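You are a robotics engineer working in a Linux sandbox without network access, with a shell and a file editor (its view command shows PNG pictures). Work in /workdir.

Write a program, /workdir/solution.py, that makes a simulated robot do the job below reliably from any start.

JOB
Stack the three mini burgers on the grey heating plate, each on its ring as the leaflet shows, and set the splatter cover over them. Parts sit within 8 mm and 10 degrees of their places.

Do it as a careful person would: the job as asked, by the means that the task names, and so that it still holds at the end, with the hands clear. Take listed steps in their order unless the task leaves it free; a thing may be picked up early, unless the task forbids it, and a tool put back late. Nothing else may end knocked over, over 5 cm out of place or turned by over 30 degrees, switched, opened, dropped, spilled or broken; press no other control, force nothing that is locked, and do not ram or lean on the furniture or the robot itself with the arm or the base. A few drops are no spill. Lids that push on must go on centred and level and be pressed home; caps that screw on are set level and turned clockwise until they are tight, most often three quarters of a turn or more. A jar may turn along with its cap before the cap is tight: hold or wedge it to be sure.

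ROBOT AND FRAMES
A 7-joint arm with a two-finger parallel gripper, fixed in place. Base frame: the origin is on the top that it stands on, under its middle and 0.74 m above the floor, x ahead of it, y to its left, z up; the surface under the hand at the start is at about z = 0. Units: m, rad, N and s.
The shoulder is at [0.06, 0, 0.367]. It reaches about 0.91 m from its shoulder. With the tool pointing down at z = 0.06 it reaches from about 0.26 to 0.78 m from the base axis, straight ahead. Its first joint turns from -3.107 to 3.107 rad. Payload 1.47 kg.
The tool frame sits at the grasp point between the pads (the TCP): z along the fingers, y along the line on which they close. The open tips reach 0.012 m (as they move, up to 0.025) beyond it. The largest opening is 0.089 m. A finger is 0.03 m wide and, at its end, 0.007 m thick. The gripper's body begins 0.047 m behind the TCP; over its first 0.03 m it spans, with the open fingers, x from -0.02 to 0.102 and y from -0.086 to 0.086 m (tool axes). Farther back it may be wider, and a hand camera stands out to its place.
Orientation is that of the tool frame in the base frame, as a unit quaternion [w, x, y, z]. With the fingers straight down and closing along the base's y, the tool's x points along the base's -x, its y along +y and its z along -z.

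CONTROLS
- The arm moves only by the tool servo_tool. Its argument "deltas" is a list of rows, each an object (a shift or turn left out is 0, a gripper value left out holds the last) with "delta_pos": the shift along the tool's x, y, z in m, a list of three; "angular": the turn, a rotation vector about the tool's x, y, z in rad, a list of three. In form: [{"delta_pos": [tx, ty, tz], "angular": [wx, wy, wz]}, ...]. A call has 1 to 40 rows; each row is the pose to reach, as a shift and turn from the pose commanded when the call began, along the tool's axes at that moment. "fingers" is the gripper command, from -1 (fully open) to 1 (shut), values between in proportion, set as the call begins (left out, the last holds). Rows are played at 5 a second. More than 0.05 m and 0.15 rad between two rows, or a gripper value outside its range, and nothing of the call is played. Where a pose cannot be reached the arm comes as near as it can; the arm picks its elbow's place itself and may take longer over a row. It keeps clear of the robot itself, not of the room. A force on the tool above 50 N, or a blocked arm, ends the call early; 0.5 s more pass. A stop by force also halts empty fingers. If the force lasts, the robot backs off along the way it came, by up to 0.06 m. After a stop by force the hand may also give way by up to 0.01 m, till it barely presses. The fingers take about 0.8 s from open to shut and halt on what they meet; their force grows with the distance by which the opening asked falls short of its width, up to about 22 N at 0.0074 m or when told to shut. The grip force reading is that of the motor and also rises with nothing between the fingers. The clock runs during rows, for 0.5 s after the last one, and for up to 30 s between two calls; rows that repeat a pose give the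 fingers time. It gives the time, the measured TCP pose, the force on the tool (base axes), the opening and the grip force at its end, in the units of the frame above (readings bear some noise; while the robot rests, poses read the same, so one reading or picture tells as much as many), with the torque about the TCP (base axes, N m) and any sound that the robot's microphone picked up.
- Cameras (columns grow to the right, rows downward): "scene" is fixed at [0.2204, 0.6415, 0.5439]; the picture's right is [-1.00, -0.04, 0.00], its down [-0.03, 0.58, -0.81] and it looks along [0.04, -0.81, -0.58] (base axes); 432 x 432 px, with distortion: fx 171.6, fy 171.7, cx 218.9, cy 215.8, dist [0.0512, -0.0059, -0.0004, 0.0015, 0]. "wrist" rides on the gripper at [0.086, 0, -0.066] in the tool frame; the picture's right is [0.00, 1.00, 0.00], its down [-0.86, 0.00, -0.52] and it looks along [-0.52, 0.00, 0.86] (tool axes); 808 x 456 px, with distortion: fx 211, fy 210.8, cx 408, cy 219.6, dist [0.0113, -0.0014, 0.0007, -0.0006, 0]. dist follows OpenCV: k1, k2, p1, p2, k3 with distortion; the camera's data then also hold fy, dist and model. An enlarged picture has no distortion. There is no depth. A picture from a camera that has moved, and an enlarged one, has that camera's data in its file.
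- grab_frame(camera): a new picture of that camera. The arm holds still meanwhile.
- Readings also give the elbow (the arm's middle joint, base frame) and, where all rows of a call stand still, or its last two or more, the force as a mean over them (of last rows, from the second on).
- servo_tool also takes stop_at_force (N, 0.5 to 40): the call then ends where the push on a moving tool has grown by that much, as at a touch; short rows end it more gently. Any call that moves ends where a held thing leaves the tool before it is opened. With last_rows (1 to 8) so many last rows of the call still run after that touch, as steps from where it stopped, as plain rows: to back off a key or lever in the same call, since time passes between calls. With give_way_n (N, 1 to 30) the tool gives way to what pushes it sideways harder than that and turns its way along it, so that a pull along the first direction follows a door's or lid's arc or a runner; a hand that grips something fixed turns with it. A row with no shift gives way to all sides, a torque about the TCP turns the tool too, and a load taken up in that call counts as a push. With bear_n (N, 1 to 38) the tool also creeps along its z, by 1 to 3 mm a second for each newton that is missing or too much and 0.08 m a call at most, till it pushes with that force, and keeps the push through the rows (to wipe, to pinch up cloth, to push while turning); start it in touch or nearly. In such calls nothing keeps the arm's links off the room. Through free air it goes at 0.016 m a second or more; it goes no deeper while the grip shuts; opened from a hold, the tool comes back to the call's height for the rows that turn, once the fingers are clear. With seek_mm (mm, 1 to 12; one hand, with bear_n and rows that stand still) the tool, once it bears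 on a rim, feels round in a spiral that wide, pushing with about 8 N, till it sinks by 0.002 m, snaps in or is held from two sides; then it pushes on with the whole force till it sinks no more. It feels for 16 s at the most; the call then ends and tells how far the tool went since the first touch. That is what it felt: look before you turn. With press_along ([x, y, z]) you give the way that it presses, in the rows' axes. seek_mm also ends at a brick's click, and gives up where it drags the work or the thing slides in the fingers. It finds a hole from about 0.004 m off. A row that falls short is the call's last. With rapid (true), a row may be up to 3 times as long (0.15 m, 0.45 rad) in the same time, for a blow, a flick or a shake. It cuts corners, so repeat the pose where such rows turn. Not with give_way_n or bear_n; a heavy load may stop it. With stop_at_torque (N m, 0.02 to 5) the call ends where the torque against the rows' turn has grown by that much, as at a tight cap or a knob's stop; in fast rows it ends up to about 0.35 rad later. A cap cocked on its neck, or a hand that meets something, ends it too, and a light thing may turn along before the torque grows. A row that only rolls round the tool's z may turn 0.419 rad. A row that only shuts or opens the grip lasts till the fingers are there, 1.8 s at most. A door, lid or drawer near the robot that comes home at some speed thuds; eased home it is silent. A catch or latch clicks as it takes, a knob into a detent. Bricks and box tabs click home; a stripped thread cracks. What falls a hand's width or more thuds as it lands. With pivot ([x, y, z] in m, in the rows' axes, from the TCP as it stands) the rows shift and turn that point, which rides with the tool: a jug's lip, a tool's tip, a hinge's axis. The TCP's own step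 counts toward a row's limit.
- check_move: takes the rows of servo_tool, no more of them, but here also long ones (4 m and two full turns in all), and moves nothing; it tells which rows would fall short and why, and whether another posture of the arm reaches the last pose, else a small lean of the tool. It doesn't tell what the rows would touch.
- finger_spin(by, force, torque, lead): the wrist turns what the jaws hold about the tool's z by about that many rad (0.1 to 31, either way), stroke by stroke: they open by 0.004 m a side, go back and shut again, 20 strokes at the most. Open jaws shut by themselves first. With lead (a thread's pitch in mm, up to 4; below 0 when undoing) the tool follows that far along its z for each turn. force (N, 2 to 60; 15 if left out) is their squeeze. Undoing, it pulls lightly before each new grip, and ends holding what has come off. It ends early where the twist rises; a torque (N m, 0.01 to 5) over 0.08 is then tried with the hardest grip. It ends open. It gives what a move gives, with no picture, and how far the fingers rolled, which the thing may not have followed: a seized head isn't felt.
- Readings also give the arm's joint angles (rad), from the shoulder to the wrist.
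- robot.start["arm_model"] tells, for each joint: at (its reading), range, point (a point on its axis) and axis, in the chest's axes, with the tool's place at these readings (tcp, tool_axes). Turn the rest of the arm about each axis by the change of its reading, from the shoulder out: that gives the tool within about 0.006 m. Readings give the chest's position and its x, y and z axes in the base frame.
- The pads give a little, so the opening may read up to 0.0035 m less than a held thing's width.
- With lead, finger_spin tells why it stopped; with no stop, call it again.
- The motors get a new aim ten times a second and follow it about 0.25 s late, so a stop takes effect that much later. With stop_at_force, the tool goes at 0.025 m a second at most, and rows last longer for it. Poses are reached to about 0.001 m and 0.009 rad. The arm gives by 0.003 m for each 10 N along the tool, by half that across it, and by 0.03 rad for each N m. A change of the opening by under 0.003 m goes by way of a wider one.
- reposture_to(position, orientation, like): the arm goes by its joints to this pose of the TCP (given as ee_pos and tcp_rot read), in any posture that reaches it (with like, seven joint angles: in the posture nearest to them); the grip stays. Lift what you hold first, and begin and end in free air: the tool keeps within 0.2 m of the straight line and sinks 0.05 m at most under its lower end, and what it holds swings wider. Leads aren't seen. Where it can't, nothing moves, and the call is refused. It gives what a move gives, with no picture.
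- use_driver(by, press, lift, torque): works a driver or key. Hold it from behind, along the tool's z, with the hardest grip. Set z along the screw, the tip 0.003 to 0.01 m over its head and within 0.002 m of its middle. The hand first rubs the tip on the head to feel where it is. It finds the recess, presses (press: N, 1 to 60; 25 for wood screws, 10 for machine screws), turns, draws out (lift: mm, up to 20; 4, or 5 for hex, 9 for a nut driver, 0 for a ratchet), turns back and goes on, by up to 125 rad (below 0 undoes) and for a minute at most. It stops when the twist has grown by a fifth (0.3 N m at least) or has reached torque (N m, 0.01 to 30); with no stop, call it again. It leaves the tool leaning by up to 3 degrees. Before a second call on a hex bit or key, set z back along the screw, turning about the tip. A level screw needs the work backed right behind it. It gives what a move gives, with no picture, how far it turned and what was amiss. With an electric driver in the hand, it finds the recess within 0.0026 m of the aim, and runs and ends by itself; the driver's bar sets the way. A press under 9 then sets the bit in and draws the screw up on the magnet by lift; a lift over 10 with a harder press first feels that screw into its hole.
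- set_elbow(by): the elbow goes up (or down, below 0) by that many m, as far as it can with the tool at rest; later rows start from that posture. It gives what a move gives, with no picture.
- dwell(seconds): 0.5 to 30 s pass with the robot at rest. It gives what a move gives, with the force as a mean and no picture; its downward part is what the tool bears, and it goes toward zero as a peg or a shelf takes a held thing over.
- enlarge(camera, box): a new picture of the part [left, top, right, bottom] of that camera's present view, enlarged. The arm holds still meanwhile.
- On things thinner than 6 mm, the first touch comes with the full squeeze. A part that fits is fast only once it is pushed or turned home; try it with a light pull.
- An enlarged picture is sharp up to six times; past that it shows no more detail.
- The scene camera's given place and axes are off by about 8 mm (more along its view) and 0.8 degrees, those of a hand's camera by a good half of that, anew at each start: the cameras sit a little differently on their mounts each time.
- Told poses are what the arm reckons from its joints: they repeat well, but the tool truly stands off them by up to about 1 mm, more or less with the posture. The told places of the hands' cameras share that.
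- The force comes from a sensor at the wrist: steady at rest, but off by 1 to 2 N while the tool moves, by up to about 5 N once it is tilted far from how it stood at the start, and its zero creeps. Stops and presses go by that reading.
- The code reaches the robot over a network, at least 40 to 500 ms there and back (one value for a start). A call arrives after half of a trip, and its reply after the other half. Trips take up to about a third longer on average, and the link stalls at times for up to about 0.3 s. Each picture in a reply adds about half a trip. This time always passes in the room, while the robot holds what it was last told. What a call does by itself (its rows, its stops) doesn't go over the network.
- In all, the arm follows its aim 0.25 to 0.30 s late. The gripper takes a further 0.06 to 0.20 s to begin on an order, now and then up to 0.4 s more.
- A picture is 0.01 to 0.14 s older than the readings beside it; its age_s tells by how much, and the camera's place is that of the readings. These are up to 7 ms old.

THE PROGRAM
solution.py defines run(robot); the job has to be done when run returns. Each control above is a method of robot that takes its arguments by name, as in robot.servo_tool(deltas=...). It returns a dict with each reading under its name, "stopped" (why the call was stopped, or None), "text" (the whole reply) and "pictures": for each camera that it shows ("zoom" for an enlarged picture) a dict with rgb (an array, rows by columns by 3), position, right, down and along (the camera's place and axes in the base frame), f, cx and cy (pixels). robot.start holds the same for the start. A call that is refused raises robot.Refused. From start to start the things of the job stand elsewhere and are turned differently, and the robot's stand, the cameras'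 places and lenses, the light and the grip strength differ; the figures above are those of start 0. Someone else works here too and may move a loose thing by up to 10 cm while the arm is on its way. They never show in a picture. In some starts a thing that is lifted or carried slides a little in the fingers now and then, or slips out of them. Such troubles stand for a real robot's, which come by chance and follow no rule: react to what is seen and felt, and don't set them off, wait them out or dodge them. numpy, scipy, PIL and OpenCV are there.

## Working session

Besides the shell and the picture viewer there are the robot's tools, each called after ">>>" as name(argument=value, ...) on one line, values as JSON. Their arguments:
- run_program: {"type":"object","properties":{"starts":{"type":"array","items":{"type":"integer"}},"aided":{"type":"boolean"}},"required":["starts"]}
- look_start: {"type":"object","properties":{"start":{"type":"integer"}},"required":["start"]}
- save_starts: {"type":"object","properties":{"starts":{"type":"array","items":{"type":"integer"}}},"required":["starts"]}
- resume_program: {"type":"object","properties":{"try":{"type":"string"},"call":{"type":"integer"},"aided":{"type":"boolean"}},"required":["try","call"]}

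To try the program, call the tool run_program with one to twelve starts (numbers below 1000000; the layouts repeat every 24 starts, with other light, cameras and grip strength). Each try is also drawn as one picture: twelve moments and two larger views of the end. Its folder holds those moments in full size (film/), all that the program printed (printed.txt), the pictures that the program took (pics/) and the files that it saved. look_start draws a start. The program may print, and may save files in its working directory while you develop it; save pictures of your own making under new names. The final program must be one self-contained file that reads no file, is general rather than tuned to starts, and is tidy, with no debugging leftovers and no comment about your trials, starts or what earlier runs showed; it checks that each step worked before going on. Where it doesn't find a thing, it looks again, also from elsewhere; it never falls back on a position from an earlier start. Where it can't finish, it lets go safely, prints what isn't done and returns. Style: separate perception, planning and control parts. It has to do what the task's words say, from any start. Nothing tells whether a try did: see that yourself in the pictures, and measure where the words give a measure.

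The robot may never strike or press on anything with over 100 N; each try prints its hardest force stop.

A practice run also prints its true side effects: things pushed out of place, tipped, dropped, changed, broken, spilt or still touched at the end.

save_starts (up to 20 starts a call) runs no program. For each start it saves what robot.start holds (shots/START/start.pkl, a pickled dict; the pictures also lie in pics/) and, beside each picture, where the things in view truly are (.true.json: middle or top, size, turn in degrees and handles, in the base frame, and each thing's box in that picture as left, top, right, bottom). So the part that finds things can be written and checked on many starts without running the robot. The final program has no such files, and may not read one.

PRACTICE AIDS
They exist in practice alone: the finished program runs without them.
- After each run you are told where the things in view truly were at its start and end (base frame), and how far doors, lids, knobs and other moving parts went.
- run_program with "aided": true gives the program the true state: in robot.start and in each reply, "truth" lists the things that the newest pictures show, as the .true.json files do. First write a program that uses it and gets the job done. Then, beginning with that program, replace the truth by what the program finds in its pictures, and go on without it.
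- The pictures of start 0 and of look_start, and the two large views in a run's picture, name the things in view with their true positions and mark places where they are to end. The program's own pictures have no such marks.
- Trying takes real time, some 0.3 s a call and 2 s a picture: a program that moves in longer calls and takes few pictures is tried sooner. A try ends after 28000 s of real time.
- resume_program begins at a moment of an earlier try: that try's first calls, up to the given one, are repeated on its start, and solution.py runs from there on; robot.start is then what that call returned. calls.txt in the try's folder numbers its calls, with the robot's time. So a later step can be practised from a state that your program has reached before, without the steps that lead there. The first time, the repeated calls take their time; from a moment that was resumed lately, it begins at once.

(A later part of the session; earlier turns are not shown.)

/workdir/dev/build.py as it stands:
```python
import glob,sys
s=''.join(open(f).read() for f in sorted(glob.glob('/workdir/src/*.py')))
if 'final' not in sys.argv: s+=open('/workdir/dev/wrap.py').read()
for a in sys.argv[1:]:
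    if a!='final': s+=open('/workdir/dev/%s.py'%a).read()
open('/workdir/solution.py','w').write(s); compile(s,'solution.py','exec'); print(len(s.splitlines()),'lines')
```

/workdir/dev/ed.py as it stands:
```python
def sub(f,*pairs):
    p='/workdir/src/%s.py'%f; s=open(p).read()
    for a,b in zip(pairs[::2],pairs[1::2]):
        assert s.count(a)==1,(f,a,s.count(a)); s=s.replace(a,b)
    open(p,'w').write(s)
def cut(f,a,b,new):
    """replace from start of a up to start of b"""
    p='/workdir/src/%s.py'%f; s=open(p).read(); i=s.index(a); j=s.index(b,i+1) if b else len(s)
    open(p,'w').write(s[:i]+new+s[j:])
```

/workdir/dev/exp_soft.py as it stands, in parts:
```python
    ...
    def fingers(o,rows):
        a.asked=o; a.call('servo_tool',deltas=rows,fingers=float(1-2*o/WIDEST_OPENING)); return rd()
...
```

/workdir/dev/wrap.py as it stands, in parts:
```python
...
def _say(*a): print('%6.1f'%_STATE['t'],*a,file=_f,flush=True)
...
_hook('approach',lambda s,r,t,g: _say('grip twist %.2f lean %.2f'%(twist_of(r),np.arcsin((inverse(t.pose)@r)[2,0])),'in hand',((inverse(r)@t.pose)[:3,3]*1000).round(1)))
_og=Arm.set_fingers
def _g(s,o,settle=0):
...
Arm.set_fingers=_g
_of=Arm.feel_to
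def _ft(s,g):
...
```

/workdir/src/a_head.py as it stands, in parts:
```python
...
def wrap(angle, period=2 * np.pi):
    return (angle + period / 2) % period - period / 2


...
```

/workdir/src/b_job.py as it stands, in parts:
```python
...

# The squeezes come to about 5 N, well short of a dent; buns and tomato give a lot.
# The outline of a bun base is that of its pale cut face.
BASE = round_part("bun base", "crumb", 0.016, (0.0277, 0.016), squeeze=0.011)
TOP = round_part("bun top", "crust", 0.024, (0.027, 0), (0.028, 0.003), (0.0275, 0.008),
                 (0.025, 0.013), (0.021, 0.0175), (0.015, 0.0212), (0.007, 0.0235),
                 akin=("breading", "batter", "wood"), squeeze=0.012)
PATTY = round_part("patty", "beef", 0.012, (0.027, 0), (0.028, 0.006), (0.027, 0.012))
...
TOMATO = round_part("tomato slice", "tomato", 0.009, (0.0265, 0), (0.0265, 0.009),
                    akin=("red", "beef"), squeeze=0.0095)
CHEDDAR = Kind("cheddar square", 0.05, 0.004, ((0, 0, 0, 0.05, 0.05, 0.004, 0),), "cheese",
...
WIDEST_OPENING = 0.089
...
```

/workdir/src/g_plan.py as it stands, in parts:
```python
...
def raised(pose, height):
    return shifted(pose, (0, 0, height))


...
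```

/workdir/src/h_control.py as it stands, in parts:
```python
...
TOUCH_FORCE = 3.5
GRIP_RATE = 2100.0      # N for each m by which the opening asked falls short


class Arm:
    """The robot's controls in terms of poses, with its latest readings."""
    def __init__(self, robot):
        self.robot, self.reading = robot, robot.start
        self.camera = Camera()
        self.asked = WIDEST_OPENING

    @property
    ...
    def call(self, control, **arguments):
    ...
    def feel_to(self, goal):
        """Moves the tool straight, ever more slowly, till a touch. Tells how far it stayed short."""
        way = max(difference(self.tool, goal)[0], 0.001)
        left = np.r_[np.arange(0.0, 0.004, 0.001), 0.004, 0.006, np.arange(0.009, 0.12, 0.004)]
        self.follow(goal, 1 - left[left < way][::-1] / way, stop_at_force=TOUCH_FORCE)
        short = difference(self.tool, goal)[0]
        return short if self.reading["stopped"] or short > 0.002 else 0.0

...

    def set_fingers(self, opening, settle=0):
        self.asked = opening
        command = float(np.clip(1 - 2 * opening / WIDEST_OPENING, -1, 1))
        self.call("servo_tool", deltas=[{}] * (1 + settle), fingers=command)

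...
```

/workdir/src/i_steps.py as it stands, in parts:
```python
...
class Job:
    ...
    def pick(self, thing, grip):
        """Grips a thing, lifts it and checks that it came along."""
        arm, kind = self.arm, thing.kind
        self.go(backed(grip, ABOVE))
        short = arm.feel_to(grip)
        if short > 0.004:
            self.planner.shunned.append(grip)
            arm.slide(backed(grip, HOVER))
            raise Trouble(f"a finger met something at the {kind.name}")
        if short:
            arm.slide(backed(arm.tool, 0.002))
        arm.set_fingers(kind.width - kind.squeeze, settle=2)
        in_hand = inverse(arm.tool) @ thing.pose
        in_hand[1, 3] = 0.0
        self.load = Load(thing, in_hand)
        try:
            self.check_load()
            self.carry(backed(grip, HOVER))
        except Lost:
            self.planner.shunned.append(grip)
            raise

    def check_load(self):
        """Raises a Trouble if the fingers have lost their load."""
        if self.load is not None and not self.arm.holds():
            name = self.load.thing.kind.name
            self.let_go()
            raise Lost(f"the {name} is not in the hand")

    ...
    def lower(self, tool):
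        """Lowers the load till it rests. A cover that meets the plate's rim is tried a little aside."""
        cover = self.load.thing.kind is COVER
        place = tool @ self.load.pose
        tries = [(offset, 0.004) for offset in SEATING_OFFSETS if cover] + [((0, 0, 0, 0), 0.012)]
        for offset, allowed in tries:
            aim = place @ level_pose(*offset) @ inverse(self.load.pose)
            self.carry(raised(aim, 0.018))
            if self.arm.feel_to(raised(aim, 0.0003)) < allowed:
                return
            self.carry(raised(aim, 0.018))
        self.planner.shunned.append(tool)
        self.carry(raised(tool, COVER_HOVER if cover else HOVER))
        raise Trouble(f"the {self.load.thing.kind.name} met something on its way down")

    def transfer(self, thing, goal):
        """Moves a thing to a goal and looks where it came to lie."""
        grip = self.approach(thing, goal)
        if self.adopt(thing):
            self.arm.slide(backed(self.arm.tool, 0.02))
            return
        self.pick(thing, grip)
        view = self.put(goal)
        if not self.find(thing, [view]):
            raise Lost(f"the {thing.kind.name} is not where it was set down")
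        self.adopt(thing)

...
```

```bash
cd /workdir && cat dev/ed.py; cat src/c_view.py src/e_search.py | cut -c1-160
```

```text
def sub(f,*pairs):
    p='/workdir/src/%s.py'%f; s=open(p).read()
    for a,b in zip(pairs[::2],pairs[1::2]):
        assert s.count(a)==1,(f,a,s.count(a)); s=s.replace(a,b)
    open(p,'w').write(s)
def cut(f,a,b,new):
    """replace from start of a up to start of b"""
    p='/workdir/src/%s.py'%f; s=open(p).read(); i=s.index(a); j=s.index(b,i+1) if b else len(s)
    open(p,'w').write(s[:i]+new+s[j:])


# =============================================================================
# Perception: colours and views
# =============================================================================

# A tone is (log red/green, log green/blue, log green), each less that of the table's green.
# A colour has one or more shades. A shade has a weight, a mean tone, three spreads and three
# drifts: of the first hue with the brightness, and of the second with brightness and first hue.
SHADES = (
    ("table", 1.65, 0.003, -0.012, -0.01, 0.013, 0.025, 0.15, -0.01, -0.09, -0.33),
    ("table", 0.35, 0.021, 0.063, -0.41, 0.016, 0.033, 0.22, -0.03, -0.16, 0.19),
    ("veiled table", 1.00, 0.035, -0.076, -0.13, 0.018, 0.028, 0.11, -0.03, -0.06, -0.54),
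    ("grey", 1.50, 0.099, -0.182, -0.48, 0.015, 0.025, 0.23, -0.02, -0.06, 0.09),
    ("white", 1.32, 0.131, -0.118, 0.32, 0.012, 0.022, 0.13, -0.02, -0.05, 0.03),
    ("white", 0.18, 0.151, -0.071, -0.02, 0.015, 0.028, 0.20, -0.05, -0.06, 0.79),
    ("wood", 0.64, 0.298, 0.042, -0.03, 0.024, 0.033, 0.17, -0.05, 0.01, 1.39),
    ("wood", 0.86, 0.348, 0.169, -0.17, 0.022, 0.038, 0.20, -0.08, -0.05, 1.44),
    ("crumb", 0.47, 0.189, 0.064, 0.39, 0.015, 0.021, 0.10, -0.04, -0.02, 0.29),
    ("crumb", 0.50, 0.219, 0.093, 0.15, 0.013, 0.024, 0.15, -0.03, -0.08, 0.37),
    ("crumb", 0.05, 0.267, 0.240, -0.58, 0.021, 0.037, 0.24, -0.11, -0.09, 0.95),
    ("crust", 0.23, 0.445, 0.227, -0.14, 0.034, 0.055, 0.16, -0.13, -0.05, 1.73),
    ("crust", 0.34, 0.494, 0.403, -0.31, 0.035, 0.056, 0.16, -0.10, -0.07, 1.33),
    ("crust", 0.24, 0.428, 0.448, -0.39, 0.046, 0.048, 0.21, -0.08, -0.15, 0.55),
    ("crust", 0.19, 0.366, 0.477, -0.61, 0.051, 0.055, 0.28, -0.05, -0.17, 0.87),
    ("breading", 0.67, 0.537, 0.535, -0.18, 0.021, 0.047, 0.13, -0.05, -0.12, 1.31),
    ("breading", 0.33, 0.579, 0.723, -0.78, 0.041, 0.104, 0.26, -0.07, -0.15, 2.09),
    ("beef", 0.38, 0.303, -0.074, -0.48, 0.038, 0.030, 0.18, -0.16, -0.07, 0.52),
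    ("beef", 0.56, 0.417, 0.092, -0.86, 0.037, 0.041, 0.22, -0.06, -0.11, 0.78),
    ("beef", 0.06, 0.313, 0.186, -1.24, 0.081, 0.063, 0.46, -0.23, -0.18, 0.14),
    ("batter", 0.68, 0.299, 0.423, 0.07, 0.017, 0.042, 0.15, -0.03, -0.10, 1.65),
    ("batter", 0.32, 0.316, 0.518, -0.18, 0.022, 0.054, 0.18, -0.04, -0.14, 2.04),
    ("cheese", 0.67, 0.413, 1.190, 0.03, 0.017, 0.106, 0.13, -0.02, 0.08, 2.75),
    ("cheese", 0.33, 0.400, 0.805, -0.07, 0.030, 0.131, 0.22, -0.08, -0.13, 5.17),
    ("tomato", 0.08, 0.660, -0.065, -0.26, 0.084, 0.033, 0.41, -0.53, -0.01, 0.32),
    ("tomato", 0.61, 0.965, 0.245, -0.59, 0.068, 0.066, 0.16, -0.28, -0.11, 0.91),
    ("tomato", 0.23, 1.042, 0.220, -0.79, 0.112, 0.081, 0.20, -0.49, 0.08, 0.36),
    ("tomato", 0.08, 1.166, 0.236, -1.38, 0.171, 0.079, 0.25, -0.23, -0.18, 0.22),
    ("red", 0.10, 0.756, 0.039, -0.83, 0.110, 0.039, 0.38, -0.72, -0.16, 0.04),
    ("red", 0.90, 1.055, 0.027, -0.99, 0.070, 0.041, 0.22, -0.25, -0.24, 0.06),
    ("black", 1.00, 0.145, -0.006, -1.41, 0.036, 0.052, 0.28, -0.04, -0.05, -0.11),
)
SHADE_DATA = np.array([row[1:] for row in SHADES], np.float32)
COLOURS = list(dict.fromkeys(row[0] for row in SHADES))
SHADE_COLOURS = np.array([[row[0] == colour for colour in COLOURS] for row in SHADES], np.float32)


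def raw_tones(rgb):
    red, green, blue = np.moveaxis(np.log(rgb + 4), -1, 0)
    return np.stack([red - green, green - blue, green], -1)


def colour_shares(tones):
    """How likely each of the COLOURS is for each tone."""
    weight, mean, spread, drift = np.split(SHADE_DATA.T, [1, 4, 7])
    first, second, light = (tones[..., axis, None] - mean[axis] for axis in range(3))
    distance = ((light / spread[2]) ** 2 + ((first - drift[0] * light) / spread[0]) ** 2
                + ((second - drift[1] * light - drift[2] * first) / spread[1]) ** 2)
    odds = ((1 + distance / 6) ** -4.5 * (weight[0] / spread.prod(0))) @ SHADE_COLOURS
    return odds / (odds.sum(-1, keepdims=True) + 0.02)


def share_of(shares, *colours):
    return shares[..., [COLOURS.index(colour) for colour in colours]].sum(-1)


class Camera:
    """What is learnt about the hand camera: its true mount and its picture of the table's green."""

    def __init__(self):
        self.mount, self.calibrated = np.eye(4), False
        self.table_tone = np.zeros(3, np.float32)

    def balance(self, views):
        tones = raw_tones(np.vstack([view.rgb[::4, ::4].reshape(-1, 3) for view in views]))
        green = (tones[:, 0] - 0.45 * tones[:, 1] < -0.085) & (tones[:, 2] > 3.7)
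        if green.sum() < 500:
            raise Trouble("the table does not show in the pictures")
        self.table_tone = np.median(tones[green], axis=0)


class View:
    """One picture of the hand camera, undistorted, with the hand's state at that moment."""

    def __init__(self, camera, picture, tool, opening):
        self.camera, self.tool, self.opening = camera, tool, opening
        self.focus = np.array([picture["f"], picture.get("fy", picture["f"])])
        self.middle = np.array([picture["cx"], picture["cy"]]) - 0.5
        axes = np.c_[picture["right"], picture["down"], picture["along"]]
        self.told = make_pose(picture["position"], turn_of(axes))
        lens = np.r_[np.c_[np.diag(self.focus), self.middle], [(0, 0, 1)]]
        distortion = np.array(picture.get("dist", [0.0] * 5), float)
        rgb = np.asarray(picture["rgb"], np.float32)
        self.rgb = cv2.GaussianBlur(cv2.undistort(rgb, lens, distortion), (0, 0), 0.7)
        self.frame = cv2.undistort(np.ones_like(rgb[..., 0]), lens, distortion)

    @property
    def pose(self):
        return self.told @ self.camera.mount

    def project(self, points):
        """The pixels of points and their depths. What lies behind the camera lands far outside."""
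        local = transform(inverse(self.pose), points)
        depth = np.maximum(local[..., 2], 1e-3)
        return local[..., :2] / depth[..., None] * self.focus + self.middle, depth

    def colours_at(self, pixels):
        return sample(self.rgb, pixels)

    def tones_of(self, colours):
        return raw_tones(colours) - self.camera.table_tone

    def shows(self, pixels, fingers=True, screens=()):
        """Which pixels lie in the picture and are hidden neither by the hand nor by the screens."""
        hidden = [transform(self.tool, lattice((0.0, 0.034), (-0.055, 0.055), (PALM, PALM - 0.02)))]
        if fingers:
            hidden += [transform(self.tool, piece) for piece in finger_pieces(self.opening)]
        mask = self.frame.copy()
        for points in hidden + list(screens):
            corners = np.clip(self.project(points)[0], -1e4, 1e4).astype(np.int32)
            cv2.fillConvexPoly(mask, cv2.convexHull(corners), 0)
        return sample(cv2.erode(mask, np.ones((7, 7)), borderValue=0), pixels) > 0.99


def sample(image, pixels):
    """The image's values at these pixels, which come as a table of rows."""
    return cv2.remap(image, np.clip(pixels, -9, 9999).astype(np.float32), None, cv2.INTER_LINEAR)


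def finger_pieces(opening):
    """The corners of the fingers' convex pieces in the tool frame."""
    sections = finger_sections(opening)
    return [np.vstack([lattice((-0.016, 0.016), (side * inner, side * outer), [z])
                       for z, inner, outer in pair])
            for side in (-1, 1) for pair in zip(sections, sections[1:])]


# =============================================================================
# Perception: finding things
# =============================================================================

CELL = 0.004
CELLS = np.stack(np.meshgrid(np.arange(-0.3, 1.0, CELL), np.arange(-0.96, 0.96, CELL), [0.0],
                             indexing="ij"), -1)[:, :, 0]
FLAT = (0.01, 0.01, 0.0003, 0.002, 0.002, 0.1)      # the spread of a thing that stands level


class Chart:
    """The shades on a level plane, as the views show them together."""

    def __init__(self, views, z, screens=()):
        points = CELLS + (0, 0, z)
        total = np.zeros(points.shape[:2] + (len(COLOURS),), np.float32)
        weight = np.full(points.shape[:2], 1e-3, np.float32)
        for view in views:
            pixels = view.project(points)[0]
            shown = view.shows(pixels, screens=screens)
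            rays = view.pose[:3, 3] - points[shown]
            trust = (rays[:, 2] / np.linalg.norm(rays, axis=1)) ** 4 / (rays ** 2).sum(1)
            total[shown] += colour_shares(view.tones_of(view.colours_at(pixels)[shown])) * trust[:, None]
            weight[shown] += trust
        self.shares = total / weight[..., None]

    def share(self, *colours):
        return share_of(self.shares, *colours)

    def table(self):
        """The cells on the table: those within the hull of its green."""
        green = cv2.erode((self.share("table") > 0.5).astype(np.uint8), np.ones((7, 7)))
        cells = np.zeros_like(green)
        if green.any():
            cv2.fillConvexPoly(cells, cv2.convexHull(cv2.findNonZero(green)), 1)
        return cells > 0


def stencil(size, yaw=0.0):
    """The (x, y) of a square of cells about a middle, in axes turned by yaw."""
    steps = np.arange(-int(size / CELL), int(size / CELL) + 1) * CELL
    grid = lattice(steps, steps, [0]).reshape(len(steps), len(steps), 3)
    return transform(level_pose(0, 0, 0, -yaw), grid)[..., :2]


def response(shares, inner, outer):
    """By how much the shares under the inner stencil exceed those under the outer, for each cell."""
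    kernel = inner / inner.sum() - outer / outer.sum()
    return cv2.filter2D(shares.astype(np.float32), -1, kernel.astype(np.float32),
                        borderType=cv2.BORDER_CONSTANT)


def best_match(shares, allowed, yaws, pattern):
    """The level pose and the score of the best match of a pattern, which makes stencils for a yaw."""
    best = (-1.0, None)
    for yaw in yaws:
        scores = np.where(allowed, response(shares, *pattern(yaw)), -1)
        cell = np.unravel_index(scores.argmax(), scores.shape)
        if scores[cell] > best[0]:
            best = (scores[cell], level_pose(*CELLS[cell], yaw))
    return best[::-1]


def find_slab(chart, kind, allowed):
    """The rough pose of a flat rectangular thing, or None."""
    def pattern(yaw):
        distance = plan_distance(stencil(0.21, yaw), *kind.boxes[0][3:5])
        return distance < 0, (distance > 0.004) & (distance < 0.024)

    pose, score = best_match(chart.share(kind.colour) * allowed, allowed,
                             np.radians(np.arange(0, 180, 3)), pattern)
    return pose if score > 0.3 else None


def find_leaflet(chart, allowed):
    """The rough pose of the leaflet, from the straight foot at which the table's green ends."""
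    def pattern(yaw):
        x, y = np.moveaxis(stencil(0.26, yaw), -1, 0)
        paper = (np.abs(x) < LEAFLET.width / 2) & (y > 0) & (y < 0.05)
        return paper, ~paper & (np.abs(x) < LEAFLET.width / 2 + 0.04) & (y > -0.025) & (y < 0.05)

    paper = chart.share("white", "crumb", "grey") * allowed
    pose, score = best_match(paper, allowed, np.radians(np.arange(-180, 1, 3)), pattern)
    return pose if score > 0.2 else None


def find_cover(views, allowed, screens):
    """The rough pose of the clear cover: its red knob, then the turn of the veil about it."""
    distance = np.linalg.norm(stencil(0.04), axis=-1)
    knob, score = best_match(Chart(views, KNOB_FOOT + 0.015, screens).share(KNOB.colour), allowed,
                             [0], lambda _: (distance < 0.012, (distance > 0.026) & (distance < 0.036)))
    if score < 0.3:
        return None
    knob = fit_outline(views, KNOB, shifted(knob, (0, 0, KNOB_FOOT)), FLAT, screens=screens).pose

    def pattern(yaw):
        distance = plan_distance(stencil(0.18, yaw), *COVER.boxes[0][3:5])
        return distance < 0, (distance > 0.004) & (distance < 0.03)

    at_knob = np.abs(CELLS - knob[:3, 3])[..., :2].max(-1) <= CELL / 2
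    veil = Chart(views, KNOB_FOOT / 2, screens).share(COVER.colour)
    turned, _ = best_match(veil, at_knob, np.radians(np.arange(0, 180, 2)), pattern)
    return level_pose(*knob[:2, 3], 0, yaw_of(turned))


def find_parts(chart, allowed):
    """Where the chart shows parts, best first, as (score, kind, rough pose)."""
    distance = np.linalg.norm(stencil(0.05), axis=-1)
    around = (distance > 0.036) & (distance < 0.046)
    peaks = []
    for kind in PARTS:
        inner = (distance < 0.024) & (distance > (0.014 if kind is ONION else -1))
        scores = np.where(allowed, response(chart.share(kind.colour), inner, around), 0)
        tops = (scores > 0.2) & (scores == cv2.dilate(scores, np.ones((9, 9))))
        peaks += [(float(scores[tuple(cell)]), kind, level_pose(*CELLS[tuple(cell)]))
                  for cell in np.argwhere(tops)]
    found = []
    for peak in sorted(peaks, key=lambda peak: -peak[0]):
        if all(ground_distance(peak[2], other[2]) > 0.035 for other in found):
            found.append(peak)
    return found
```

```bash
cd /workdir && cp -r src /tmp/src_deep && cat > /tmp/e.py <<'EOF'
exec(open('/workdir/dev/ed.py').read())
sub('b_job','# The squeezes come to about 5 N, well short of a dent; buns and tomato give a lot.\n',
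 '# The squeezes would come to about 5 N on a hard thing, so they cannot dent a soft one.\n',
 '(0.0277, 0.016), squeeze=0.011)','(0.0277, 0.016))',
 'akin=("breading", "batter", "wood"), squeeze=0.012)','akin=("breading", "batter", "wood"))',
 'akin=("red", "beef"), squeeze=0.0095)','akin=("red", "beef"))')
sub('h_control','GRIP_RATE = 2100.0      # N for each m by which the opening asked falls short\n','HOLDING_FORCE = 0.45    # empty fingers read less, even the softest part more\n',
 '        self.asked = WIDEST_OPENING\n','')
cut('h_control','    def set_fingers',None,'''    def set_fingers(self, opening):
        self.call("servo_tool", deltas=[{}], fingers=float(np.clip(1 - 2 * opening / WIDEST_OPENING, -1, 1)))

    def squeeze(self, opening):
        """Shuts the fingers on a thing and waits till they have come to rest."""
        self.set_fingers(opening)
        for _ in range(5):
            before = self.opening
            self.call("dwell", seconds=0.5)
            if abs(self.opening - before) < 0.0007 and self.opening < opening + 0.014:
                return

    def holds(self):
        """Whether the fingers press on something. A weak reading is taken again, as it is noisy."""
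        for _ in range(5):
            if self.reading["grip_force"] > HOLDING_FORCE:
                return True
            self.call("dwell", seconds=0.5)
        return False

    def load_stirred(self):
        """Whether the last move ended early because a held thing seemed to leave the fingers."""
        return "left the tool" in (self.reading["stopped"] or "")
''')
sub('i_steps','arm.set_fingers(kind.width - kind.squeeze, settle=2)','arm.squeeze(kind.width - kind.squeeze)',
 'if self.arm.feel_to(raised(aim, 0.0003)) < allowed:','if self.feel_down(raised(aim, 0.0003)) < allowed:',
 '    def transfer(self','''    def feel_down(self, goal):
        """Feels the load's way to a goal. Tells how far it stayed short."""
        for _ in range(4):
            short = self.arm.feel_to(goal)
            if short < 0.001 or not self.arm.load_stirred():
                break
            self.check_load()
        return short

    def transfer(self''')
p='/workdir/dev/wrap.py'; s=open(p).read()
i=s.index('_og=Arm.set_fingers'); j=s.index('_of=Arm.feel_to')
s=s[:i]+'''_og=Arm.squeeze
def _g(s,o):
    _og(s,o); _say('squeeze %.4f'%o,s.opening,s.reading['grip_force'])
Arm.squeeze=_g
'''+s[j:]
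open(p,'w').write(s)
EOF
python /tmp/e.py && python dev/build.py
```

```text
1974 lines
```

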